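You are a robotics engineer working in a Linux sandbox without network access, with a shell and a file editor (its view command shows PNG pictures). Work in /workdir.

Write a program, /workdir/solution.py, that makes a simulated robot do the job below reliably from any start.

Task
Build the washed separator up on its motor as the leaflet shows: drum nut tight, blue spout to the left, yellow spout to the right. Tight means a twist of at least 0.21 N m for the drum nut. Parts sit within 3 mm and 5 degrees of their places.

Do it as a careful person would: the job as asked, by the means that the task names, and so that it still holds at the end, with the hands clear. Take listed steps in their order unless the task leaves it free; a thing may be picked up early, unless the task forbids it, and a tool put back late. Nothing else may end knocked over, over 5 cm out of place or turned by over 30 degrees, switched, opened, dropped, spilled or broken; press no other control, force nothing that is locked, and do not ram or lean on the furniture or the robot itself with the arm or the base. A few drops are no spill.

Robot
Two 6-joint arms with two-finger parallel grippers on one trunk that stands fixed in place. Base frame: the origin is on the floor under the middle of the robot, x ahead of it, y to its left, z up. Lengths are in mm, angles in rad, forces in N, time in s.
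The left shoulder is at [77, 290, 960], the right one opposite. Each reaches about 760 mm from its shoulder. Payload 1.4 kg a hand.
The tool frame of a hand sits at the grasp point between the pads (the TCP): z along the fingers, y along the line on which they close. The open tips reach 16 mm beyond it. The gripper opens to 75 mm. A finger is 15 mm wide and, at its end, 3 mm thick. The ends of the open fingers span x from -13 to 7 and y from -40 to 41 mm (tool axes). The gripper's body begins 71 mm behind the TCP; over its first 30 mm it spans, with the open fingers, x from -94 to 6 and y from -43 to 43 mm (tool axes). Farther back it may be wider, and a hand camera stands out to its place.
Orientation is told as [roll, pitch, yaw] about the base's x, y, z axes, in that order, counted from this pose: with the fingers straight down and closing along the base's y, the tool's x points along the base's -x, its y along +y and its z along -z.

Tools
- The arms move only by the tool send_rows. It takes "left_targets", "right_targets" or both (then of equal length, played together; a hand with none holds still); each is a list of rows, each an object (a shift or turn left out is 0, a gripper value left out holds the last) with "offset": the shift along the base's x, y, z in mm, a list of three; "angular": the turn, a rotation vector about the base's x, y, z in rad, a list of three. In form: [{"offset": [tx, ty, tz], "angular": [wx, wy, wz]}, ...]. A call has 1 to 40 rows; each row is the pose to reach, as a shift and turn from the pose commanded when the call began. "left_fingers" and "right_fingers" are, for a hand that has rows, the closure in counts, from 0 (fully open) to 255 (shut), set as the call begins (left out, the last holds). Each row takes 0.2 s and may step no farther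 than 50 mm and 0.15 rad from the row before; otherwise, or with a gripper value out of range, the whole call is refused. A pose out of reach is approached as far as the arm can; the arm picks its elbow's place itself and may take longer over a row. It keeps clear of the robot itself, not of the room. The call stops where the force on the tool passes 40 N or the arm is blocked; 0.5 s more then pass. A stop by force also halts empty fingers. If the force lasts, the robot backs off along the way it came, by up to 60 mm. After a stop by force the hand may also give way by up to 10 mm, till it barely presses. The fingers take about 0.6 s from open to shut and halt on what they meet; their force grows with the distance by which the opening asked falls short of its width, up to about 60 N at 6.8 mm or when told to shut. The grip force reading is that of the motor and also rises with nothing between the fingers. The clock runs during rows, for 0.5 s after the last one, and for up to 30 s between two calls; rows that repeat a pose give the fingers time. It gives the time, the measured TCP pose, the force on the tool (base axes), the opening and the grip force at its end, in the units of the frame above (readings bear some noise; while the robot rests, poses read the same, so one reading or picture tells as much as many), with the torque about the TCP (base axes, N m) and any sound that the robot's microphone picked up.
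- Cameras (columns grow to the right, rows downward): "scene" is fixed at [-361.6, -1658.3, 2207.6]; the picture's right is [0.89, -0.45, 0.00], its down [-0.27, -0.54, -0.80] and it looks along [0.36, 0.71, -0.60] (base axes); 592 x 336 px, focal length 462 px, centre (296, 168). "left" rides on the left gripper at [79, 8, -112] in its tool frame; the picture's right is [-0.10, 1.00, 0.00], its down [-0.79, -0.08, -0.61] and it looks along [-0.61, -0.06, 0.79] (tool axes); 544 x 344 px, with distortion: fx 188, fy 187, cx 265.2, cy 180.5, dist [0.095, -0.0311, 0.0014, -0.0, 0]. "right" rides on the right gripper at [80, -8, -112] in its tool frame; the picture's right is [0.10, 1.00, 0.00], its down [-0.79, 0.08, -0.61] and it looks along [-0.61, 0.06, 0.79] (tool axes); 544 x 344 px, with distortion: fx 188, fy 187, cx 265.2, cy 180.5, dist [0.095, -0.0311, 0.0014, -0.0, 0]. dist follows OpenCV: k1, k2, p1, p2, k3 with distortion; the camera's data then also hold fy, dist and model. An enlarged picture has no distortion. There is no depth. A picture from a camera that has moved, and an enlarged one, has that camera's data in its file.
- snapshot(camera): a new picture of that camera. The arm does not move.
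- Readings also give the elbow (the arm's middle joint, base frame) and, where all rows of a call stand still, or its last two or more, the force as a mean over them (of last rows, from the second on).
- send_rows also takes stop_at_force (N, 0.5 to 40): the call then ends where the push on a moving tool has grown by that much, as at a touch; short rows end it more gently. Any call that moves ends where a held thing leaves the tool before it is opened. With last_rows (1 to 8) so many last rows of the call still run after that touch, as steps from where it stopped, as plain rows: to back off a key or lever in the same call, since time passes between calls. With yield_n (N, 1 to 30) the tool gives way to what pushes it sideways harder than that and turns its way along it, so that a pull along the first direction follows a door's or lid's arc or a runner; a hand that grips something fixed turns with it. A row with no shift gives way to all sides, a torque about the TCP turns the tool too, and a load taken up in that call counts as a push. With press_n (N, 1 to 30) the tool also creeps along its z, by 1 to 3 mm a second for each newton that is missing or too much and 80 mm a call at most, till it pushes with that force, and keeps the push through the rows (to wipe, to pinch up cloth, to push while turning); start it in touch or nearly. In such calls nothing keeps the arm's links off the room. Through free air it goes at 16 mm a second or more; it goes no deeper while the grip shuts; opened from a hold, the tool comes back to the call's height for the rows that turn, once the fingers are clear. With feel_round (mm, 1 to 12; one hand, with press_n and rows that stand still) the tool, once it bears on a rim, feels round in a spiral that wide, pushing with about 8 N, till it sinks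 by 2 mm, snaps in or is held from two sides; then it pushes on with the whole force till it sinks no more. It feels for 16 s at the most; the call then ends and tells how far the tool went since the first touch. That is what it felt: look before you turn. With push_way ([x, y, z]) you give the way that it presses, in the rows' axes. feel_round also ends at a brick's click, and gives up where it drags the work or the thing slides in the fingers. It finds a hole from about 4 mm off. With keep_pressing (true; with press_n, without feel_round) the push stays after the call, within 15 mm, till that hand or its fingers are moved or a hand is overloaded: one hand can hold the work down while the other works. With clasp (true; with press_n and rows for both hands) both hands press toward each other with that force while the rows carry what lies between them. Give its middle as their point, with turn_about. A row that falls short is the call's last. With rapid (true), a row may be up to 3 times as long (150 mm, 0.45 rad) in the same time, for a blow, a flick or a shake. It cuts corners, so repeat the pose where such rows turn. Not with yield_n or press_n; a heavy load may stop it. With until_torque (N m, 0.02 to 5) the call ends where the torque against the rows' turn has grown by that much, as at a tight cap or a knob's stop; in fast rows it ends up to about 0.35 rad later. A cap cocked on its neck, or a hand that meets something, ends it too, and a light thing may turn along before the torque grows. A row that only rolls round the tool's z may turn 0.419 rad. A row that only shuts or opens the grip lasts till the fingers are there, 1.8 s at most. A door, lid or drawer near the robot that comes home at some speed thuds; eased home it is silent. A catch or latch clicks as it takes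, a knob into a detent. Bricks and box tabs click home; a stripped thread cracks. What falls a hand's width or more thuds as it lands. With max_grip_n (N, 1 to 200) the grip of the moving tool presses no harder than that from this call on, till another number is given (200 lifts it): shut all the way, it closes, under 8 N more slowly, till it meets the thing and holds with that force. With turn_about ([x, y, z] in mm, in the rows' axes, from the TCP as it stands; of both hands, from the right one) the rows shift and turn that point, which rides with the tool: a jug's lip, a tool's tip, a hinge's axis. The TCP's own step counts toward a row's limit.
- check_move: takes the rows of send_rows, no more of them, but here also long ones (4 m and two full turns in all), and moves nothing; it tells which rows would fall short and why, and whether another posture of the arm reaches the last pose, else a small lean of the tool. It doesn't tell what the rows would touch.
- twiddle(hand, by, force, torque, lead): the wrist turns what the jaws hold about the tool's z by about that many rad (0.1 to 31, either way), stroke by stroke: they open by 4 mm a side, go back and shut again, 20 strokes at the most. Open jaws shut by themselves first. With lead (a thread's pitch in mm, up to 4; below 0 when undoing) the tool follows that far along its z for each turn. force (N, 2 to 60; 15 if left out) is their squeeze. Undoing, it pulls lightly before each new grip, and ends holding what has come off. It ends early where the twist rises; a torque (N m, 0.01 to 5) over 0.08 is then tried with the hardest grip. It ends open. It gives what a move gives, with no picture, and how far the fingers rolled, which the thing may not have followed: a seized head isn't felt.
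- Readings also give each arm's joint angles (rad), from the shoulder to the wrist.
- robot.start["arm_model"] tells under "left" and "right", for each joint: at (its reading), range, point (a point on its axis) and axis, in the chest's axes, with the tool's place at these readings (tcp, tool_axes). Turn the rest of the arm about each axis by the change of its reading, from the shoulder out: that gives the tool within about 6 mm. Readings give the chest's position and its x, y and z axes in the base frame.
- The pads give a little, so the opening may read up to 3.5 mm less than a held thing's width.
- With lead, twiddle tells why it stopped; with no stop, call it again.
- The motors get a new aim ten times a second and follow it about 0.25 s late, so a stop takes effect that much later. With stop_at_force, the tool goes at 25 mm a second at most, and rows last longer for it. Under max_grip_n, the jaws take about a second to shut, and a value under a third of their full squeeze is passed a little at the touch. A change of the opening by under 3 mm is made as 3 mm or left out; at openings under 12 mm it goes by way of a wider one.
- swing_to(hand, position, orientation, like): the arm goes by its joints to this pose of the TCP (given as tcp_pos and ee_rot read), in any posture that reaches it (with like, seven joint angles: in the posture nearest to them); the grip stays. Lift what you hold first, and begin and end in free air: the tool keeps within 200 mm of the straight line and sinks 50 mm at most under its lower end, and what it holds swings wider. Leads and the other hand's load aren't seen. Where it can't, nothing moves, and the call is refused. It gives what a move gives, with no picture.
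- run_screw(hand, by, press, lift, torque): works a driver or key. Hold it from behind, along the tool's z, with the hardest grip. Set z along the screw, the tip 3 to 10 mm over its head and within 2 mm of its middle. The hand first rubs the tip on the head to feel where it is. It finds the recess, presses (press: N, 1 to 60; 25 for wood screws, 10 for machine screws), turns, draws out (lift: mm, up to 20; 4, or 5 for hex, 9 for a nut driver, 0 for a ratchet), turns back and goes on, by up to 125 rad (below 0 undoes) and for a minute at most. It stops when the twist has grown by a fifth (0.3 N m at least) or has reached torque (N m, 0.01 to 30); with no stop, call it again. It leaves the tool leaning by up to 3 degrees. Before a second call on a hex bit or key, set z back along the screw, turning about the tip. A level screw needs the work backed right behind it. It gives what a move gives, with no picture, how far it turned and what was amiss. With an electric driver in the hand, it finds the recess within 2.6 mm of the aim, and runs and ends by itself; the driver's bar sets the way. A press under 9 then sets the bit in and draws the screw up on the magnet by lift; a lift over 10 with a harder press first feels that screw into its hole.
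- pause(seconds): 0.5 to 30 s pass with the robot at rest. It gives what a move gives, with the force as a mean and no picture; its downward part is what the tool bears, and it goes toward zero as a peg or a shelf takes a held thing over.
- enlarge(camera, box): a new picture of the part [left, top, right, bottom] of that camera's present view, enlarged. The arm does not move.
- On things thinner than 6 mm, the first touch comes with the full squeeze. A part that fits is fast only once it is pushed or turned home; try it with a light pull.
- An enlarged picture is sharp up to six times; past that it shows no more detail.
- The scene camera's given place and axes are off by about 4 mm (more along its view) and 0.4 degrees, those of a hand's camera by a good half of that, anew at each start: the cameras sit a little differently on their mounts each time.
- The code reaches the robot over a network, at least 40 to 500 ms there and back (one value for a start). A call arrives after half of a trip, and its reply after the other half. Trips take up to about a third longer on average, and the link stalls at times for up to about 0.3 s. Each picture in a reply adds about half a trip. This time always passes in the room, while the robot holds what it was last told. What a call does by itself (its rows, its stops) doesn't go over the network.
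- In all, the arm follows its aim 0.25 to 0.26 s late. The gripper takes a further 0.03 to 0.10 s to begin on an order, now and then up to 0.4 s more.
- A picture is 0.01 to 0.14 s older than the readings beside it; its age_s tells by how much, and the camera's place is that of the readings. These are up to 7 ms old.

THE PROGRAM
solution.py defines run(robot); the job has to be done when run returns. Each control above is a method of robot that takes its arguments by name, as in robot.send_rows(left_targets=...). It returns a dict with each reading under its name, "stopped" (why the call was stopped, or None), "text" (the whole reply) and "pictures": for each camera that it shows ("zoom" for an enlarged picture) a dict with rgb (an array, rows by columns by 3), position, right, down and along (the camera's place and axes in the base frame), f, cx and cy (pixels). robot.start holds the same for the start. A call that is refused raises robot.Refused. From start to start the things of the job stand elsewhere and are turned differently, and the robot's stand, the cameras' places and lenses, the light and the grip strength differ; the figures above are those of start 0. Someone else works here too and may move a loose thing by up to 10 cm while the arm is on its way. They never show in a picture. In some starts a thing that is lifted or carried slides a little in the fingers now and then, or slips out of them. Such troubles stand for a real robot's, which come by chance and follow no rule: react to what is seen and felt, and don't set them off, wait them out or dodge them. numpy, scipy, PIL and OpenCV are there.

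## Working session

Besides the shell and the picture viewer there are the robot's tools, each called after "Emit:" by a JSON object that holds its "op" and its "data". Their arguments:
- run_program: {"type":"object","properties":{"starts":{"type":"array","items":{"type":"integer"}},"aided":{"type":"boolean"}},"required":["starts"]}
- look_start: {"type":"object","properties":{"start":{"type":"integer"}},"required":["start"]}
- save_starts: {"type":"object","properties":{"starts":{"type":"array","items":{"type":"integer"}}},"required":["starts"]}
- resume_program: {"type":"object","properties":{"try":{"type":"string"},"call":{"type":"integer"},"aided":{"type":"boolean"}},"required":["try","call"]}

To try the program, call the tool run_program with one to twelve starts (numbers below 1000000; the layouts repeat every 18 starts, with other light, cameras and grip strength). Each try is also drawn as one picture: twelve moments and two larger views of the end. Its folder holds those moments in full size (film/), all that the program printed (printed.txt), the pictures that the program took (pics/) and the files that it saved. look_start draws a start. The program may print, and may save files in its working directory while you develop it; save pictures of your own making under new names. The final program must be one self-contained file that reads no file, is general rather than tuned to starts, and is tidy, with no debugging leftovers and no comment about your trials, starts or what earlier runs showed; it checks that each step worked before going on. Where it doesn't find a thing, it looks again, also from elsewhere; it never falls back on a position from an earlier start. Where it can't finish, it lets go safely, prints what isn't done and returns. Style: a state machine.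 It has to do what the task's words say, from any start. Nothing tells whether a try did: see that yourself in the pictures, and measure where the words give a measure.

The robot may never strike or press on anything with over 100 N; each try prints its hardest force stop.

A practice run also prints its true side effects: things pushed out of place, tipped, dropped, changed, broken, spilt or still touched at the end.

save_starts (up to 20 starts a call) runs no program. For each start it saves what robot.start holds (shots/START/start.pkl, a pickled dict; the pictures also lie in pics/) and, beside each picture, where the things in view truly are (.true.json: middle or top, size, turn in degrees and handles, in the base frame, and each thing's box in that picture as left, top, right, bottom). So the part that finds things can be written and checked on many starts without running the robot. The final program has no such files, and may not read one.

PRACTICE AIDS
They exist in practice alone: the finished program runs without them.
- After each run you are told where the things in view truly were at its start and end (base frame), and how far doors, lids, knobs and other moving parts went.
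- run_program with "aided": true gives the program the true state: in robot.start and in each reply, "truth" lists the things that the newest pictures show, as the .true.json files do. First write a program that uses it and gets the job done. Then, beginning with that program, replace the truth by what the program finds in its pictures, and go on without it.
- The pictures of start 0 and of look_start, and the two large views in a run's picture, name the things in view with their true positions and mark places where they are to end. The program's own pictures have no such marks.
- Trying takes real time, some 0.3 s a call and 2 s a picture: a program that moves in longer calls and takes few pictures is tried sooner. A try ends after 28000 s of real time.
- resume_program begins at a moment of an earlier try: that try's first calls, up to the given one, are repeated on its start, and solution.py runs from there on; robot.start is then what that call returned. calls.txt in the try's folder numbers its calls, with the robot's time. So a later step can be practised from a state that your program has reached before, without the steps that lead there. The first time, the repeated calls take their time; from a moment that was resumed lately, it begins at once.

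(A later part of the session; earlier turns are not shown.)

```bash
cd /workdir && ls && wc -l src/*.py lib.py && cat src/a_geo.py src/b_vis.py
```

```text
__pycache__
cal1.py
cal2.py
cal3.py
geom.py
kin.py
lib.py
m1.py
m2.py
meas.py
mont.py
pics
runs
shots
solution.py
src
start0
t1.py
t2.py
v
vis.py
  156 src/a_geo.py
  283 src/b_vis.py
  120 src/c_cal.py
  162 src/d_arm.py
   17 lib.py
  738 total
import cv2
import numpy as np
from scipy.spatial.transform import Rotation

# Lengths are in mm and angles in rad. A hand's attitude is the identity with the fingers straight
# down and the camera on the robot's side; "hand axes" are the base axes carried along with it.
HANDS = ('left', 'right')
UP = np.array([0., 0., 1.])
FLAT = np.array([1., 1., 0.])
LEVEL = np.eye(3)
DEG = np.pi / 180


class Trouble(Exception):
    """A step did not work."""


def norm(v):
    return np.linalg.norm(v, axis=-1)


def unit(v):
    return v / (norm(v)[..., None] + 1e-12)


def wrap(angle):
    return (angle + np.pi) % (2 * np.pi) - np.pi


def bearing(v):
    return np.arctan2(v[..., 1], v[..., 0])


def about(axis, angle):
    """Rotation matrices about the x, y or z axis (0, 1, 2)."""
    angle = np.asarray(angle, float)
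    i, j = (axis + 1) % 3, (axis + 2) % 3
    m = np.zeros(angle.shape + (3, 3))
    m[..., axis, axis] = 1
    m[..., i, i] = m[..., j, j] = np.cos(angle)
    m[..., j, i] = np.sin(angle)
    m[..., i, j] = -m[..., j, i]
    return m


def turn(vector):
    vector = np.asarray(vector, float)
    return Rotation.from_rotvec(vector.reshape(-1, 3)).as_matrix().reshape(vector.shape + (3,))


def turn_vector(matrix):
    return Rotation.from_matrix(matrix).as_rotvec()


def swing(a, b):
    """The shortest rotation from direction a to direction b."""
    axis = np.cross(a, b)
    return turn(unit(axis) * np.arctan2(norm(axis), np.dot(a, b)))


def apply(matrix, v):
    return (matrix @ np.asarray(v, float)[..., None])[..., 0]


def inverse(matrix):
    return np.swapaxes(matrix, -1, -2)


def attitude(yaw, pitch):
    """Fingers leaning by pitch from straight down toward the bearing yaw, jaws level."""
    return about(2, yaw) @ about(1, -np.asarray(pitch, float))


def lean(rot):
    return np.arccos(np.clip(rot[2, 2], -1, 1))


# ---------------------------------------------------------------- the arms' kinematics

UPPER_ARM = np.array([0., 0., 264.])
FOREARM = np.array([245., 0., 60.])
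SHOULDER = np.array([20., 0., 0.])
WRIST = np.array([0., 0., -74.])
TOOL = np.array([-44., 0., -166.3])
JOINT_LOW = np.array([-2.0, -1.0, 0.55, -1.53, -1.53, -2.05])
JOINT_HIGH = np.array([2.0, 2.05, 2.9, 1.53, 1.53, 2.05])
LINK_MASS = (1.24, 0.85, 0.46, 0.35, 0.8)


def chain(q):
    """TCP, attitude, joint points and joint axes, from the foot of the arm."""
    q = np.moveaxis(q, -1, 0)
    plane = about(2, q[0])
    shoulder = apply(plane, SHOULDER)
    elbow = shoulder + apply(plane @ about(1, q[1]), UPPER_ARM)
    cuff = elbow + apply(plane @ about(1, q[1] + q[2] - np.pi / 2), FOREARM)
    pitched = plane @ about(1, q[1] + q[2] + q[3] - np.pi)
    wrist = cuff + apply(pitched, WRIST)
    rot = pitched @ about(0, q[4]) @ about(2, q[5])
    side = plane[..., 1]
    return (wrist + apply(rot, TOOL), rot, [0 * shoulder, shoulder, elbow, cuff, wrist, wrist],
            [plane[..., 2], side, side, side, pitched[..., 0], rot[..., 2]])


def joints_for(pos, rot):
    """The elbow-up joint angles for a pose; a pose out of reach gives a stretched elbow."""
    wrist = pos - apply(rot, TOOL)
    yaw = bearing(wrist)
    back = about(2, -yaw)
    m = back @ rot
    pitch = np.arctan2(m[..., 0, 2], m[..., 2, 2])
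    cuff = apply(back, wrist) - apply(about(1, pitch), WRIST) - SHOULDER
    a, b = norm(UPPER_ARM), norm(FOREARM)
    bend = np.arccos(np.clip((norm(cuff) ** 2 - a * a - b * b) / (2 * a * b), -1, 1))
    lift = np.arctan2(cuff[..., 0], cuff[..., 2]) - np.arctan2(b * np.sin(bend), a + b * np.cos(bend))
    elbow = bend + np.arctan2(FOREARM[2], FOREARM[0])
    return np.stack([yaw, lift, elbow, pitch + np.pi - lift - elbow,
                     -np.arcsin(np.clip(m[..., 1, 2], -1, 1)),
                     np.arctan2(m[..., 1, 0], m[..., 1, 1])], -1)


def joint_room(q):
    return np.minimum(q - JOINT_LOW, JOINT_HIGH - q).min(-1)


def gravity_torques(q):
    _, rot, p, axes = chain(q)
    centres = [(p[1] + p[2]) / 2, (p[2] + p[3]) / 2, 0.4 * p[3] + 0.6 * p[4] + 30 * axes[4], p[4],
               p[4] + apply(rot, [-8, 0, -70])]
    torques = np.zeros(q.shape)
    for j in range(1, 6):
        arm = sum(m * (c - p[j]) for m, c in zip(LINK_MASS[j - 1:], centres[j - 1:]))
        torques[..., j] = 9.81e-3 * (arm[..., 0] * axes[j][..., 1] - arm[..., 1] * axes[j][..., 0])
    return torques


# How a real arm departs from its readings. Each error has a usual value and a spread.
ZERO, GIVE, FOOT_TILT, FOOT_SHIFT, CAMERA_SHIFT, CAMERA_TURN = (
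    slice(0, 6), slice(6, 12), slice(12, 15), slice(15, 18), slice(18, 21), slice(21, 24))
USUAL = np.r_[np.zeros(6), np.array([0, .04, 0, .45, .7, 0]) * DEG, np.zeros(12)]
SPREAD = np.r_[np.array([.6, 1, 1.2, 3.5, 1.5, 2.5, 0, .03, .08, .3, .4, 0, .5, .9, 0]) * DEG,
               12, 3, 2.5, 1.4, 1.4, 1.4, np.full(3, .2 * DEG)]
PLAY_BY_MOTION = np.array([.1, 0, 0, 0, .03, .03]) * DEG
PLAY_BY_WEIGHT = np.array([0, 0, 0, .06, .06, .06]) * DEG


def joint_errors(errors, torques, slack):
    return (errors[..., ZERO] + errors[..., GIVE] * torques
            + PLAY_BY_WEIGHT * np.tanh(torques / 0.03) - PLAY_BY_MOTION * slack)


def true_pose(errors, q, torques, slack):
    """Where the hand really is, from the nominal foot, at the read joint angles q."""
    pos, rot, _, _ = chain(q + joint_errors(errors, torques, slack))
    tilt = turn(errors[..., FOOT_TILT])
    return apply(tilt, pos) + errors[..., FOOT_SHIFT], tilt @ rot


# ---------------------------------------------------------------- round parts and how they look

class Shape:
    """A solid of revolution standing on z = 0.

    profile: its (r, z) outline. rims: circles that show as edges, (r, z, side, weight), where
    side 1 means brighter inside the circle and -1 outside. flanks: (r, z, r, z, weight) cones
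    whose contour shows. patches: (r, z) circles that have the part's colour.
    """
    CELL = 0.25

    def __init__(self, colour, profile, rims, flanks=(), patches=()):
        self.colour = colour
        self.profile = np.array(profile, float)
        self.rims = np.array(rims, float)
        self.flanks = np.array(flanks, float).reshape(-1, 5)
        self.patches = np.array(patches, float).reshape(-1, 2)
        self.radius, self.top = self.profile.max(0)
        self.bottom = self.profile[:, 1].min()
        grid = np.zeros((int((self.top - self.bottom) / self.CELL) + 6,
                         int(self.radius / self.CELL) + 4), np.uint8)
        cells = (self.profile - [0, self.bottom]) / self.CELL + [0, 2]
        cv2.fillPoly(grid, [np.rint(cells).astype(np.int32)], 1)
        self.solid = grid > 0

    def contains(self, points):
        row = np.rint((points[..., 2] - self.bottom) / self.CELL).astype(int) + 2
        col = np.rint(norm(points[..., :2]) / self.CELL).astype(int)
        return self.solid[np.clip(row, 0, len(self.solid) - 1), np.minimum(col, self.solid.shape[1] - 1)]

    def hides(self, points, eye):
        """Which points this solid hides from the eye (both in its own frame)."""
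        ray = unit(eye - points)
        a = norm(ray[:, :2]) ** 2 + 1e-9
        b = (points[:, :2] * ray[:, :2]).sum(1)
        root = np.sqrt(np.maximum(b * b - a * (norm(points[:, :2]) ** 2 - self.radius ** 2), 0))
        rise = np.where(abs(ray[:, 2]) < 1e-6, 1e-6, ray[:, 2])
        slab = (np.array([[self.bottom], [self.top]]) - points[:, 2]) / rise
        near = np.maximum(np.maximum((-b - root) / a, slab.min(0)), 1.5)
        far = np.minimum(np.minimum((root - b) / a, slab.max(0)), norm(eye - points))
        hidden = np.zeros(len(points), bool)
        k = far > near
        depth = near[k, None] + (far - near)[k, None] * np.linspace(0, 1, 70)
        hidden[k] = self.contains(points[k, None] + depth[..., None] * ray[k, None]).any(1)
        return hidden

    def edges(self, eye, gap):
        """Points of the edges that the eye sees: rows of point, tangent, side and weight."""
        rows = []
        for r, z, side, weight in self.rims:
            a = np.linspace(0, 2 * np.pi, int(np.clip(2 * np.pi * r / gap, 12, 170)), endpoint=False)
            c, s, one = np.cos(a), np.sin(a), np.ones(len(a))
            rows.append(np.c_[r * c, r * s, z * one, -s, c, 0 * one, side * one, weight * one])
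        for r1, z1, r2, z2, weight in self.flanks:
            k = (r1 + (r2 - r1) * (eye[2] - z1) / (z2 - z1)) / (norm(eye[:2]) + 1e-6)
            for a in bearing(eye) + np.arccos(k) * np.array([1, -1]) if abs(k) < 0.9 else ():
                low, high = apply(about(2, a), [[r1, 0, z1], [r2, 0, z2]])
                t = np.linspace(0.1, 0.9, int(np.clip(norm(high - low) / gap, 2, 50)))[:, None]
                rows.append(np.c_[low + t * (high - low), unit(high - low) + 0 * t, 0 * t, weight + 0 * t])
        rows = np.vstack(rows)
        level = abs(rows[:, 5:6]) < 1e-6
        lifted = rows[:, :3] + np.where(level, 0, 0.6) * unit(rows[:, :3] * FLAT)
        return rows[~self.hides(lifted, eye)]

    def skin(self, eye):
        """Points of the coloured patches that the eye sees."""
        a = np.linspace(0, 2 * np.pi, 14, endpoint=False)
        points = np.vstack([np.c_[r * np.cos(a), r * np.sin(a), z + 0 * a] for r, z in self.patches])
        return points[~self.hides(points, eye)]


class Body:
    """A shape at a place."""

    def __init__(self, shape, pos, rot=LEVEL):
        self.shape, self.pos, self.rot = shape, np.array(pos, float), rot

    def local(self, points):
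        return (points - self.pos) @ self.rot

    def point(self, height):
        return self.pos + height * self.rot[:, 2]

    def hides(self, points, eye):
        return self.shape.hides(self.local(points), self.local(eye))


def mirrored(points, gap):
    return [(np.array(points, float) + [0, gap / 2, 0]) * [1, side, 1] for side in (1, -1)]


# Convex pieces of a finger (from its pad outward) and of the gripper's body, in hand axes.
FINGER_TIP = [(-7, 0, -16), (-7, 3, -16), (6, 0, -16), (6, 2, -16), (13.5, 0, -6), (26, 0, 12),
              (26, 3, 12), (-7, 6.5, 12), (-7, 0, 12)]
FINGER_ROOT = [(26, 0, 12), (26, 3, 12), (-7, 6.5, 12), (-7, 0, 12), (-7, 23.5, 47), (-7, 25, 68),
               (-7, 0, 68), (60, 0, 64), (60, 16, 64)]
PALM = [(x, y, z) for x in (-6, 70) for y in (-44, 44) for z in (64, 100)]
FINGER_POINT = np.array([-6., 1.7, -15.5])


class View:
    """A picture with its camera's place."""

    def __init__(self, picture, eye=None, axes=None):
        self.rgb = np.asarray(picture['rgb'])
        self.image = cv2.GaussianBlur(self.rgb.astype(np.float32), (0, 0), 0.7)
        self.size = np.array(self.rgb.shape[1::-1])
        self.focal = np.array([picture['f'], picture.get('fy', picture['f'])], float)
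        self.centre = np.array([picture['cx'], picture['cy']]) - 0.5
        self.distortion = picture.get('dist')
        self.eye, self.axes = camera_place(picture) if eye is None else (eye, axes)
        self.hidden = np.zeros(self.rgb.shape[:2], np.uint8)
        self.hidden[[0, 1, -2, -1]] = self.hidden[:, [0, 1, -2, -1]] = 1
        self.maps = {}

    def project(self, points):
        c = (points - self.eye) @ self.axes
        n = c[..., :2] / np.maximum(c[..., 2:], 1.0)
        if self.distortion is not None:
            k1, k2, p1, p2 = self.distortion[:4]
            x, y = n[..., 0], n[..., 1]
            r = np.minimum(x * x + y * y, 3.2)
            gain = 1 + k1 * r + k2 * r * r
            n = np.stack([x * gain + 2 * p1 * x * y + p2 * (r + 2 * x * x),
                          y * gain + p1 * (r + 2 * y * y) + 2 * p2 * x * y], -1)
        return n * self.focal + self.centre

    def pixel_size(self, point):
        return max((point - self.eye) @ self.axes[:, 2], 40.0) / self.focal[0]

    def at(self, image, pixels):
        """The image's values at the nearest pixels."""
        p = np.clip(pixels + 0.5, 0, self.size - 1).astype(int)
        return image[p[..., 1], p[..., 0]]

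    def sees(self, points):
        return self.at(self.hidden, self.project(points)) == 0

    def hide(self, solids, margin):
        """Marks what the convex solids cover, with a margin in pixels."""
        mask = np.zeros_like(self.hidden)
        for points in solids:
            pixels = np.rint(np.clip(self.project(points), -4000, 4000)).astype(np.int32)
            cv2.fillConvexPoly(mask, cv2.convexHull(pixels), 1)
        self.hidden |= cv2.dilate(mask, np.ones((2 * margin + 1,) * 2, np.uint8))

    def edge_map(self, blur):
        """Edge strength times the cosine and sine of twice the edge's angle."""
        if blur not in self.maps:
            gx, gy = (cv2.Sobel(self.image, cv2.CV_32F, *d) / 4 for d in ((1, 0), (0, 1)))
            xx, xy, yy = (gx * gx).sum(2), (gx * gy).sum(2), (gy * gy).sum(2)
            strength = np.sqrt(xx + yy) / (self.image.mean(2) + 30)
            gain = strength / (strength + 0.25) / (xx + yy + 1e-3) * (self.hidden == 0)
            self.maps[blur] = cv2.GaussianBlur(np.dstack([(xx - yy) * gain, 2 * xy * gain]), (0, 0), blur)
        return self.maps[blur]

    def nearest_edges(self, pixels, normals, sides, spread):
        """How far along each normal the likeliest edge lies, and how clear it is (0 to 1)."""
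        t = np.arange(-int(2.5 * spread) - 2, int(2.5 * spread) + 2.1, 0.5)
        line = pixels[:, None] + t[:, None] * normals[:, None]
        along = 1.5 * normals[:, None, ::-1] * [1, -1]
        colours = sum(cv2.remap(self.image, (line + k * along).astype(np.float32), None, cv2.INTER_LINEAR,
                                borderMode=cv2.BORDER_REPLICATE) for k in (-1, 0, 1)) / 3
        step = colours[:, 4:] - colours[:, :-4]
        size = norm(step)
        contrast = (size / (colours[:, 2:-2].mean(2) + 30))[:, 1:-1]
        trust = np.where(step.sum(2)[:, 1:-1] * sides[:, None] > 0, 0.3, 1.0)
        peak = (size[:, 1:-1] >= size[:, :-2]) & (size[:, 1:-1] > size[:, 2:]) & (contrast > 0.06)
        merit = peak * trust * contrast / (contrast + 0.25) * np.exp(-0.5 * (t[3:-3] / spread) ** 2)
        n, k = np.arange(len(pixels)), merit.argmax(1)
        a, b, c = size[n, k], size[n, k + 1], size[n, k + 2]
        offset = t[k + 3] + 0.25 * (a - c) / np.minimum(a - 2 * b + c, -1e-6)
        return offset, peak[n, k] * trust[n, k] * contrast[n, k] / (contrast[n, k] + 0.12)


def camera_place(picture):
    axes = np.array([picture['right'], picture['down'], picture['along']], float).T
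    return np.array(picture['position'], float), Rotation.from_matrix(axes).as_matrix()


def visible_edges(view, body, others, gap):
    """The body's edge rows (own frame) that no other body hides, a gap of pixels apart."""
    rows = body.shape.edges(body.local(view.eye), gap * view.pixel_size(body.pos))
    for other in others:
        rows = rows[~other.hides(body.pos + rows[:, :3] @ body.rot.T, view.eye)]
    return rows


def pixels_and_normals(view, body, rows):
    points = body.pos + rows[:, :3] @ body.rot.T
    pixels = view.project(points)
    tangents = unit(view.project(points + 0.1 * rows[:, 3:6] @ body.rot.T) - pixels)
    return points, pixels, tangents[:, ::-1] * [-1, 1]


def edge_scores(view, body, shifts, others=(), blur=1.0):
    """For each shift of the body: how well its edges lie on the picture's, and how much shows."""
    rows = visible_edges(view, body, others, 4)
    rows = rows[::len(rows) // 140 + 1]
    points, _, normals = pixels_and_normals(view, body, rows)
    angle = 2 * bearing(normals)
    pixels = view.project(points + shifts[:, None])
    field = view.at(view.edge_map(blur), pixels)
    weight = rows[:, 7] / (rows[:, 7].sum() + 1e-9)
    return ((field[..., 0] * np.cos(angle) + field[..., 1] * np.sin(angle)) @ weight,
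            (view.at(view.hidden, pixels) == 0) @ weight)


class Fit(Body):
    """A body drawn onto the edges of a picture, starting from a guess.

    leeway: how far the guess may be off, in x, y, z and in lean. support: the share of its edges
    that the picture has. The measurement and its covariance are those of the picture alone.
    """

    def __init__(self, view, guess, leeway, others=(), spread=4.0):
        super().__init__(guess.shape, guess.pos, guess.rot)
        prior = np.diag(1 / np.r_[leeway, leeway[3]] ** 2)
        moved, step = np.zeros(5), np.zeros(5)
        self.support, self.count = 0.0, 0
        self.measured, self.covariance = guess, np.diag([1e4, 1e4, 1e4, 1, 1])
        for k, width in enumerate(np.geomspace(spread, 1.0, 7)):
            if k % 3 == 0:
                rows = visible_edges(view, self, others, 4)
            points, pixels, normals = pixels_and_normals(view, self, rows)
            weight = rows[:, 7] * (view.at(view.hidden, pixels) == 0)
            if weight.sum() < 8:
                return
            outward = view.project(points + 0.1 * unit(rows[:, :3] * FLAT) @ self.rot.T) - pixels
            offset, clear = view.nearest_edges(
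                pixels, normals, rows[:, 6] * np.sign((outward * normals).sum(1)), width)
            motions = [*np.eye(3), *(np.cross(axis, points - self.pos) for axis in np.eye(3)[:2])]
            slope = np.stack([((view.project(points + 1e-3 * m) - pixels) * normals).sum(1) / 1e-3
                              for m in motions], 1)
            step = np.zeros(5)
            for _ in range(4):
                pull = weight * clear / (1 + ((offset - slope @ step) / (0.6 * width)) ** 2) / width ** 2
                information = slope.T @ (slope * pull[:, None])
                step = np.linalg.solve(information + prior, slope.T @ (pull * offset) - prior @ moved)
            moved += step
            self.pos, self.rot = self.pos + step[:3], turn(np.r_[step[3:], 0]) @ self.rot
        miss = offset - slope @ step
        self.count = weight.sum()
        self.support = (weight * (clear > 0.25) * (abs(miss) < 1.0)).sum() / self.count
        self.covariance = np.linalg.inv(information + np.diag(1 / np.array([40, 40, 40, .2, .2]) ** 2))
        free = self.covariance @ (slope.T @ (pull * miss))
        self.measured = Body(self.shape, self.pos + free[:3], turn(np.r_[free[3:], 0]) @ self.rot)


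def grid(reach, step):
    """Shifts that fill the box of the given half sides."""
    axes = [np.arange(-int(r / s), int(r / s) + 1) * s for r, s in zip(reach, np.broadcast_to(step, 3))]
    return np.stack(np.meshgrid(*axes), -1).reshape(-1, 3)


def best_shifts(shifts, scores, apart, count):
    chosen, scores = [], scores.copy()
    while len(chosen) < count and np.isfinite(scores).any():
        chosen.append(scores.argmax())
        scores[norm(shifts - shifts[chosen[-1]]) < apart] = -np.inf
    return chosen


def match(view, guess, leeway, others=()):
    """Seeks the body round the guess and fits it; the best of a few beginnings wins."""
    leeway = np.array(leeway, float)
    pixel = view.pixel_size(guess.pos)
    along = unit(guess.pos - view.eye)
    across = unit(np.cross(along, view.axes[:, 1]))
    frame = np.array([across, np.cross(along, across), along])
    reach = 2.5 * norm(frame[:2] * leeway[:3])
    step = max(2 * pixel, reach.max() / 14)
    shifts = grid([*reach, 0], step) @ frame[:2].T.dot(np.eye(2, 3)).T
    lean_in = (shifts / leeway[:3] ** 2) @ along / (along ** 2 / leeway[:3] ** 2).sum()
    shifts -= lean_in[:, None] * along
    scores, _ = edge_scores(view, guess, shifts, others, round(step / pixel / 2 + 0.5))
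    scores *= np.exp(-0.03 * norm(shifts / leeway[:3]) ** 2)
    fits = [Fit(view, Body(guess.shape, guess.pos + shifts[k], guess.rot), leeway, others,
                max(3.0, 1.2 * step / pixel))
            for k in best_shifts(shifts, scores, 2.5 * step, 3) if scores[k] >= 0.7 * scores.max()]
    return max(fits or [Fit(view, guess, leeway, others)], key=lambda fit: fit.support)
```

```bash
cd /workdir && cat src/c_cal.py src/d_arm.py lib.py solution.py; ls runs/007_start7
```

```text
# ---------------------------------------------------------------- learning the arms' errors

class Posture:
    """An arm's read joint angles, with the state of the play in its gears (-1 to 1)."""

    def __init__(self, q, slack):
        self.q, self.slack, self.torques = q, slack, gravity_torques(q)


class Calibration:
    """Finds each arm's errors from all that its camera has seen of upright things."""
    TABLE_GUESS = (730.0, 20.0)
    WORK_POSE = np.array([340., 0., -160.])

    def __init__(self, feet, mounts):
        self.feet, self.mounts = feet, mounts
        self.scaled = {hand: np.zeros(len(SPREAD)) for hand in HANDS}
        self.table = self.TABLE_GUESS[0]
        self.landmarks = []
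        self.sightings = {hand: [] for hand in HANDS}
        self.tips = {hand: [] for hand in HANDS}
        self.home = Posture(joints_for(self.WORK_POSE, LEVEL), 0)

    def errors(self, hand):
        return USUAL + SPREAD * self.scaled[hand]

    def mount(self, hand, errors=None):
        """The camera's place and axes in hand axes."""
        errors = self.errors(hand) if errors is None else errors
        eye, axes = self.mounts[hand]
        return eye + errors[..., CAMERA_SHIFT], axes @ turn(errors[..., CAMERA_TURN])

    def hand_pose(self, hand, posture, errors=None):
        errors = self.errors(hand) if errors is None else errors
        pos, rot = true_pose(errors, posture.q, posture.torques, posture.slack)
        return pos + self.feet[hand], rot

    def camera_pose(self, hand, posture, errors=None):
        pos, rot = self.hand_pose(hand, posture, errors)
        eye, axes = self.mount(hand, errors)
        return pos + apply(rot, eye), rot @ axes

    def joints(self, hand, pos, rot, slack=0):
        """The joint readings at which the hand truly has this pose."""
        errors = self.errors(hand)
        back = turn(-errors[FOOT_TILT])
        q = joints_for(apply(back, pos - self.feet[hand] - errors[FOOT_SHIFT]), back @ rot)
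        return q - joint_errors(errors, gravity_torques(q - errors[ZERO]), slack)

    def new_landmark(self, pos):
        self.landmarks.append(np.array(pos[:2]))
        return len(self.landmarks) - 1

    def add(self, hand, view, fit, landmark, height):
        """Takes in a fit of an upright thing that stands so high over the table."""
        ray = fit.pos - view.eye
        noise = fit.covariance + np.diag([.5, .5, .5, .2 * DEG, .2 * DEG]) ** 2
        noise[:3, :3] += np.outer(ray, ray) * 0.004 ** 2
        self.sightings[hand].append((
            view.posture.q, view.posture.torques, view.posture.slack, view.axes, fit.measured.pos - view.eye,
            fit.measured.rot[:, 2], np.linalg.inv(np.linalg.cholesky(noise)), landmark, height))
        self.solve()

    def misfits(self, hand, scaled, places):
        """Weighted misfits of the sightings, for each row of scaled errors."""
        q, torques, slack, axes_then, offset, axis, whiten, _, _ = places[0]
        posture = Posture.__new__(Posture)
        posture.q, posture.torques, posture.slack = q, torques, slack
        eye, axes = self.camera_pose(hand, posture, (USUAL + SPREAD * scaled)[:, None])
        back = axes_then @ inverse(axes)
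        miss = np.concatenate([apply(back, places[1] - eye) - offset,
                               np.cross(axis, back[..., 2])[..., :2]], -1)
        return apply(whiten, miss), whiten[..., :3] @ back[0]

    def side_misfits(self, hand, scaled):
        """Misfits of the fingertips' images, and of a TCP that is read nearly right at work."""
        errors = USUAL + SPREAD * scaled
        rows = [(self.hand_pose(hand, self.home, errors)[0] - self.feet[hand] - self.WORK_POSE) / 2.5]
        eye, axes = self.mount(hand, errors)
        for point, ray in self.tips[hand]:
            seen = apply(inverse(axes), point - eye)
            rows.append((seen[:, :2] - ray * seen[:, 2:]) / 0.3)
        return np.hstack(rows)

    def solve(self, rounds=2):
        n = len(SPREAD)
        size = 2 * n + 1 + 2 * len(self.landmarks)
        for _ in range(rounds):
            normal = np.diag(np.r_[np.ones(2 * n), self.TABLE_GUESS[1] ** -2, np.full(size - 2 * n - 1, 1e-5)])
            pull = np.zeros(size)
            pull[2 * n] = (self.TABLE_GUESS[0] - self.table) / self.TABLE_GUESS[1] ** 2
            for k, hand in enumerate(HANDS):
                own = slice(k * n, (k + 1) * n)
                trial = self.scaled[hand] + 1e-3 * np.eye(n + 1, n, -1)
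                side = self.side_misfits(hand, trial)
                slope = (side[1:] - side[0]) / 1e-3
                normal[own, own] += slope @ slope.T
                pull[own] -= slope @ side[0] + self.scaled[hand]
                if not self.sightings[hand]:
                    continue
                data = [np.array(column) for column in zip(*self.sightings[hand])]
                marks, heights = data[-2:]
                places = np.c_[np.array(self.landmarks)[marks], self.table + heights]
                miss, by_place = self.misfits(hand, trial, (data, places))
                slope = np.zeros((len(marks), 5, size))
                slope[..., own] = np.moveaxis(miss[1:] - miss[0], 0, -1) / 1e-3
                slope[..., 2 * n] = by_place[..., 2]
                for axis in (0, 1):
                    slope[np.arange(len(marks)), :, 2 * n + 1 + 2 * marks + axis] = by_place[..., axis]
                trust = np.repeat(1 / np.sqrt(1 + norm(miss[0]) ** 2 / 12), 5)
                slope = slope.reshape(-1, size)
                normal += slope.T @ (slope * trust[:, None])
                pull -= slope.T @ (trust * miss[0].ravel())
            step = np.linalg.solve(normal, pull)
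            for k, hand in enumerate(HANDS):
                self.scaled[hand] = self.scaled[hand] + step[k * n:(k + 1) * n]
            self.table += step[2 * n]
            self.landmarks = [p + d for p, d in zip(self.landmarks, step[2 * n + 1:].reshape(-1, 2))]


# ---------------------------------------------------------------- moving an arm

class Arm:
    """One arm with its gripper and camera; all poses are true ones, as far as they are known."""
    FRICTION_LAG = np.array([2.6, 5.0, 5.0, 4.0, 4.5, 4.0]) * 1e-3
    WIDEST = 75.0

    def __init__(self, robot, name, calibration):
        self.robot, self.name, self.calibration = robot, name, calibration
        self.foot = calibration.feet[name]
        self.lens = robot.start['pictures'][name]
        self.posture = Posture(self.read_joints(*read_pose(robot.start, name)), np.zeros(6))
        self.note(robot.start)
        self.commanded = self.posture.q

    def read_joints(self, pos, rot):
        return joints_for(pos - self.foot, rot)

    def set_posture(self, q):
        self.posture = Posture(q, np.clip(self.posture.slack + (q - self.posture.q) / 0.003, -1, 1))

    def note(self, reply):
        self.set_posture(self.read_joints(*read_pose(reply, self.name)))
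        self.opening = reply[self.name + '_opening']
        self.force = np.array(reply[self.name + '_contact_force'])
        self.moment = np.array(reply[self.name + '_moment'])

    def pose(self):
        return self.calibration.hand_pose(self.name, self.posture)

    def joints(self, pos, rot):
        return self.calibration.joints(self.name, pos, rot)

    def send(self, path, opening=None, **options):
        """Plays joint readings as rows. Returns why the call was stopped, or None."""
        start, start_rot, _, _ = chain(self.commanded)
        pos, rot, _, _ = chain(np.array(path))
        options[self.name + '_targets'] = [{'offset': (p - start).tolist(), 'angular': w.tolist()}
                                           for p, w in zip(pos, turn_vector(rot @ start_rot.T))]
        if opening is not None:
            options[self.name + '_fingers'] = int(round(255 * (1 - np.clip(opening / self.WIDEST, 0, 1))))
        reply = self.robot.send_rows(**options)
        self.note(reply)
        astray = reply['stopped'] or 'out of reach' in reply['text']
        self.commanded = self.posture.q if astray else np.array(path[-1])
        return reply['stopped']

    def rows_along(self, joints, speed):
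        """Spaces rows along a dense joint path, easing in and out."""
        joints = np.vstack([self.commanded, joints])
        pos, rot, _, _ = chain(joints)
        cost = np.maximum.reduce([norm(np.diff(pos, axis=0)) / min(0.2 * speed, 44),
                                  norm(turn_vector(rot[1:] @ inverse(rot[:-1]))) / 0.13,
                                  abs(np.diff(joints, axis=0)).max(1) / 0.15])
        done = np.r_[0, np.cumsum(cost + 1e-9)]
        count = int(np.ceil(done[-1] + 0.9))
        pace = np.minimum(1, 0.55 * np.minimum(np.arange(count) + 1, count - np.arange(count)))
        marks = np.cumsum(pace) / pace.sum() * done[-1]
        return np.stack([np.interp(marks, done, column) for column in joints.T], 1)

    def follow(self, pos, rot, speed=220, **options):
        """Moves through a dense list of poses, leading each joint by its friction at the end."""
        joints = self.joints(pos, rot)
        if joint_room(joints[-1]) < -0.02:
            raise Trouble('a pose is out of reach')
        before = joints[-3] if len(joints) > 12 else self.posture.q
        way = np.clip((joints[-1] - before) / 0.002, -1, 1)
        joints = joints + np.linspace(0, 1, len(joints) + 1)[1:, None] * way * (self.FRICTION_LAG + PLAY_BY_MOTION)
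        rows = self.rows_along(joints, speed)
        rows = np.vstack([rows, rows[-1]])
        for first in range(0, len(rows), 40):
            stopped = self.send(rows[first:first + 40], **options)
            if stopped:
                return stopped
        return None

    def move(self, pos, rot, speed=150, **options):
        """Moves in a straight line."""
        start, start_rot = self.pose()
        twist = turn_vector(rot @ start_rot.T)
        t = np.linspace(0, 1, int(max(norm(pos - start) / 5, norm(twist) / 0.03)) + 2)[1:, None]
        return self.follow(start + t * (pos - start), turn(t * twist) @ start_rot, speed, **options)

    def settle(self, pos, rot, tolerance=0.5, tries=3):
        """Nudges the hand against its friction till the readings put it at the pose."""
        for _ in range(tries):
            if norm(self.pose()[0] - pos) < tolerance:
                return
            miss = self.calibration.joints(self.name, pos, rot, self.posture.slack) - self.posture.q
            way = np.clip(miss / 0.0015, -1, 1)
            held = (self.commanded - self.posture.q) * np.sign(miss)
            lead = np.maximum(held, self.FRICTION_LAG * abs(way)) * np.sign(miss) * (abs(way) > 0.4)
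            play = PLAY_BY_MOTION * (way - self.posture.slack) * (abs(way) > 0.7)
            self.send([self.posture.q + miss + lead + 0.7 * play] * 2)

    def grip(self, opening, rows=3, **options):
        return self.send([self.commanded] * rows, opening, **options)

    def look(self, points=None):
        """A picture: the whole view, or an enlargement round the given points."""
        if points is not None:
            pixels = View(self.lens, *self.calibration.camera_pose(self.name, self.posture)).project(points)
        for _ in range(3):
            if points is None:
                picture = self.robot.snapshot(camera=self.name)['pictures'][self.name]
            else:
                picture = enlarge(self.robot, self.name, pixels, self.lens['rgb'].shape)
            eye, axes = camera_place(picture)
            mount_eye, mount_axes = self.calibration.mounts[self.name]
            rot = axes @ mount_axes.T
            before = self.pose()[0]
            self.set_posture(self.read_joints(eye - rot @ mount_eye, rot))
            if norm(self.pose()[0] - before) < 1.5:
                break
        view = View(picture, *self.calibration.camera_pose(self.name, self.posture))
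        view.posture = self.posture
        pos, rot = self.pose()
        solids = [np.array(PALM)] + mirrored(FINGER_TIP, self.opening) + mirrored(FINGER_ROOT, self.opening)
        view.hide([pos + solid @ rot.T for solid in solids], int(view.focal[0] / 110) + 1)
        return view

    def refresh(self, view):
        """Puts a view's camera where the calibration now has it."""
        view.eye, view.axes = self.calibration.camera_pose(self.name, view.posture)
        return view


def read_pose(reply, hand):
    return np.array(reply[hand + '_tcp_pos'], float), Rotation.from_euler('xyz', reply[hand + '_ee_rot']).as_matrix()


def enlarge(robot, camera, pixels, shape):
    """An enlarged picture round these pixels of the camera's whole view."""
    size = np.array(shape[1::-1], float)
    low, high = np.clip(pixels.min(0), 0, size), np.clip(pixels.max(0), 0, size)
    half = size / 2 * np.clip(((high - low) / size).max(), 1 / 5.5, 0.95)
    middle = np.clip((low + high) / 2, half, size - half)
    box = np.rint(np.r_[middle - half, middle + half]).astype(int).tolist()
    return robot.enlarge(camera=camera, box=box)['pictures']['zoom']


def make_arms(robot):
    feet, mounts = {}, {}
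    for hand in HANDS:
        points = robot.start['arm_model'][hand]['point']
        feet[hand] = np.array(robot.start['chest position']) + [points[0][0], points[0][1], points[1][2]]
        pos, rot = read_pose(robot.start, hand)
        eye, axes = camera_place(robot.start['pictures'][hand])
        mounts[hand] = rot.T @ (eye - pos), rot.T @ axes
    calibration = Calibration(feet, mounts)
    return calibration, {hand: Arm(robot, hand, calibration) for hand in HANDS}


def frame_points(body, margin):
    """Points round a body, to aim a picture by."""
    a = np.linspace(0, 2 * np.pi, 12, endpoint=False)
    rims = body.shape.rims
    ring = np.c_[np.cos(a), np.sin(a), 0 * a]
    return body.pos + np.vstack([ring * (r + margin) + (z + side * margin / 2) * UP
                                 for r, z in rims[:, :2] for side in (1, -1)]) @ body.rot.T
import glob,pickle,os,sys,time
for _f in sorted(glob.glob('/workdir/src/[a-y]*.py')): exec(compile(open(_f).read(),_f,'exec'))
np.set_printoptions(precision=2,suppress=True,linewidth=200)
def draw(view,bodies,sc=1,others=(),label=''):
    im=(255*(view.rgb[:,:,::-1]/255.)**0.75).astype(np.uint8)
    e=cv2.morphologyEx(view.hidden,cv2.MORPH_GRADIENT,np.ones((2,2),np.uint8))>0; im[e]=(255,120,0)
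    if sc!=1: im=cv2.resize(im,None,fx=sc,fy=sc,interpolation=cv2.INTER_CUBIC)
    for k,b in enumerate(bodies):
        rows=visible_edges(view,b,[o for o in list(bodies)+list(others) if o is not b],6)
        for u,v in (view.project(b.pos+rows[:,:3]@b.rot.T)+.5)*sc-.5:
            if abs(u)<3000 and abs(v)<3000: cv2.circle(im,(int(u*16),int(v*16)),12,[(0,255,0),(255,0,255),(0,255,255)][k%3],-1,cv2.LINE_AA,4)
    cv2.putText(im,label,(3,im.shape[0]-6),0,.42,(0,255,255),1)
    return im
def tile(ims,cols,out='/workdir/v/a.png',sc=1):
    H=max(i.shape[0] for i in ims);W=max(i.shape[1] for i in ims);M=np.zeros(((len(ims)+cols-1)//cols*H,cols*W,3),np.uint8)
    for k,i in enumerate(ims): M[k//cols*H:k//cols*H+i.shape[0],k%cols*W:k%cols*W+i.shape[1]]=i
    cv2.imwrite(out,M if sc==1 else cv2.resize(M,None,fx=sc,fy=sc,interpolation=cv2.INTER_AREA))
import os; os.environ['OMP_NUM_THREADS']='1'
exec(open('/workdir/lib.py').read())
def run(robot):
    cal,arms=make_arms(robot); log=[]
    E=pickle.load(open('/workdir/v/errs.pkl','rb'))
    for h in HANDS: cal.scaled[h]=(E[7,h]-USUAL)/(SPREAD+1e-12)
    T={t['name']:np.array(t['centre'][:2]+[t['foot_top_z'][0]]) for t in robot.start['truth']}
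    L,R=arms['left'],arms['right']
    def box(p,r,h): return p+np.array([[x,y,z] for x in(-r,r) for y in(-r,r) for z in(0,h)])*[.85,.85,1]
    def shot(a,name,p,r,h):
        v=a.look(box(p,r,h) if p is not None else None); v.maps={};v.image=None; log.append((name,a.name,v,p))
    def eyeat(a,p,dist,yaw,pitch,tilt=0.15):
        # camera at dist from p, p shown a little above the fingertips
        rot=attitude(a_yaw(a,p)+yaw,pitch); d=attitude(a_yaw(a,p)+yaw,pitch+0.656-tilt)@-UP
        pos=p-d*dist-rot@cal.mount(a.name)[0]
        if joint_room(a.joints(pos,rot))<0.02: print('no reach',pos,yaw,pitch); return False
        p0,r0=a.pose(); z=max(905,pos[2],p0[2])
        s=[a.move(np.r_[p0[:2],max(p0[2],880)],r0,220) if joint_room(a.joints(np.r_[p0[:2],880],r0))>0 else 0,a.move(np.r_[pos[:2],max(pos[2],880)],rot,220) if joint_room(a.joints(np.r_[pos[:2],880],rot))>0 else 0,a.move(pos,rot)]
        e=a.pose()[0]-pos; a.settle(pos,rot,.3,1); e1=a.pose()[0]-pos; a.settle(pos,rot,.3,1);e2=a.pose()[0]-pos; a.settle(pos,rot,.3,1)
        print(a.name,pos,s,e,e1,e2,a.pose()[0]-pos); return True
    a_yaw=lambda a,p:bearing(p-a.foot)
    # the left hand, seen by the right one
    R.move(np.array([380,-150,1000.]),attitude(1.2,.55))
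    for k,rot in enumerate([attitude(0,.3),attitude(-1.3,.3),attitude(1.0,0.2)]):
        L.move(np.array([400,130,930.]),rot); shot(R,f'hand{k}',np.array([390,130,900.]),130,250); log.append(('handpose',L.pose()))
    L.move(np.array([350,350,950.]),attitude(0,.3))
    nut=np.array([335,-112,730.])
    for name,p,r,h,views in [('div',T['dividing disc'],36,27,[(170,0,.35),(190,-.4,.65)]),('ring',T['rubber ring'],50,4,[(170,0,.3),(200,0.3,.7)]),('disc',np.array([477,-313,750.]),40,17,[(190,0,.75)]),
            ('plug',T['milk plug'],35,90,[(230,0,.1),(220,-.5,.6)]),('float',T['float'],34,22,[(180,0,0),(180,0,.6)]),('nut',nut,35,12,[(180,0,0),(180,0,.6)])]:
        for k,(d,y,pt) in enumerate(views):
            if eyeat(R,p+h/2*UP,d,y,pt):
                if name in('float','nut') and k==0: shot(R,name+'w',None,0,0)
                shot(R,f'{name}{k}',p,r,h)
    R.move(np.array([300,-300,950.]),attitude(0,.3))
    for name,p,r,h,views in [('motor',np.array([544,89,730.]),90,110,[(270,0,.3),(270,.4,.7)]),('spindle',np.array([544,89,815.]),30,25,[(190,0,.4)]),('base',T['drum base'],42,83,[(220,0,.1),(210,0,.65)]),('cover',T['drum cover'],42,48,[(190,0,.65)]),
            ('blue',np.array([372,275,730.]),115,34,[(230,0,0),(210,0,.6)]),('yellow',np.array([601,267,730.]),100,50,[(240,0,.25),(230,.6,.55)]),('bowl',T['milk bowl'],92,78,[(260,0,.15),(250,0,.7)]),('chamber',T['float chamber'],66,43,[(220,0,0),(210,0,.7)])]:
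        for k,(d,y,pt) in enumerate(views):
            if eyeat(L,p+h/2*UP,d,y,pt,.25): shot(L,f'{name}{k}',p,r,h)
    pickle.dump([(l[0],l[1],{k:v for k,v in l[2].__dict__.items() if k!='posture'},l[3]) if len(l)>2 else l for l in log],open('log.pkl','wb'))
    for l in log:
        if len(l)>2: cv2.imwrite(l[0]+'.png',(255*(l[2].rgb[:,:,::-1]/255.)**.8).astype(np.uint8))
base0.png
base1.png
blue0.png
blue1.png
bowl0.png
bowl1.png
calls.txt
chamber0.png
chamber1.png
cover0.png
disc0.png
div0.png
div1.png
film
film.png
float0.png
float1.png
floatw.png
hand0.png
hand1.png
hand2.png
log.pkl
motor0.png
motor1.png
nut0.png
nut1.png
nutw.png
pics
plug0.png
plug1.png
printed.txt
ring0.png
ring1.png
solution.py
spindle0.png
yellow0.png
yellow1.png
```

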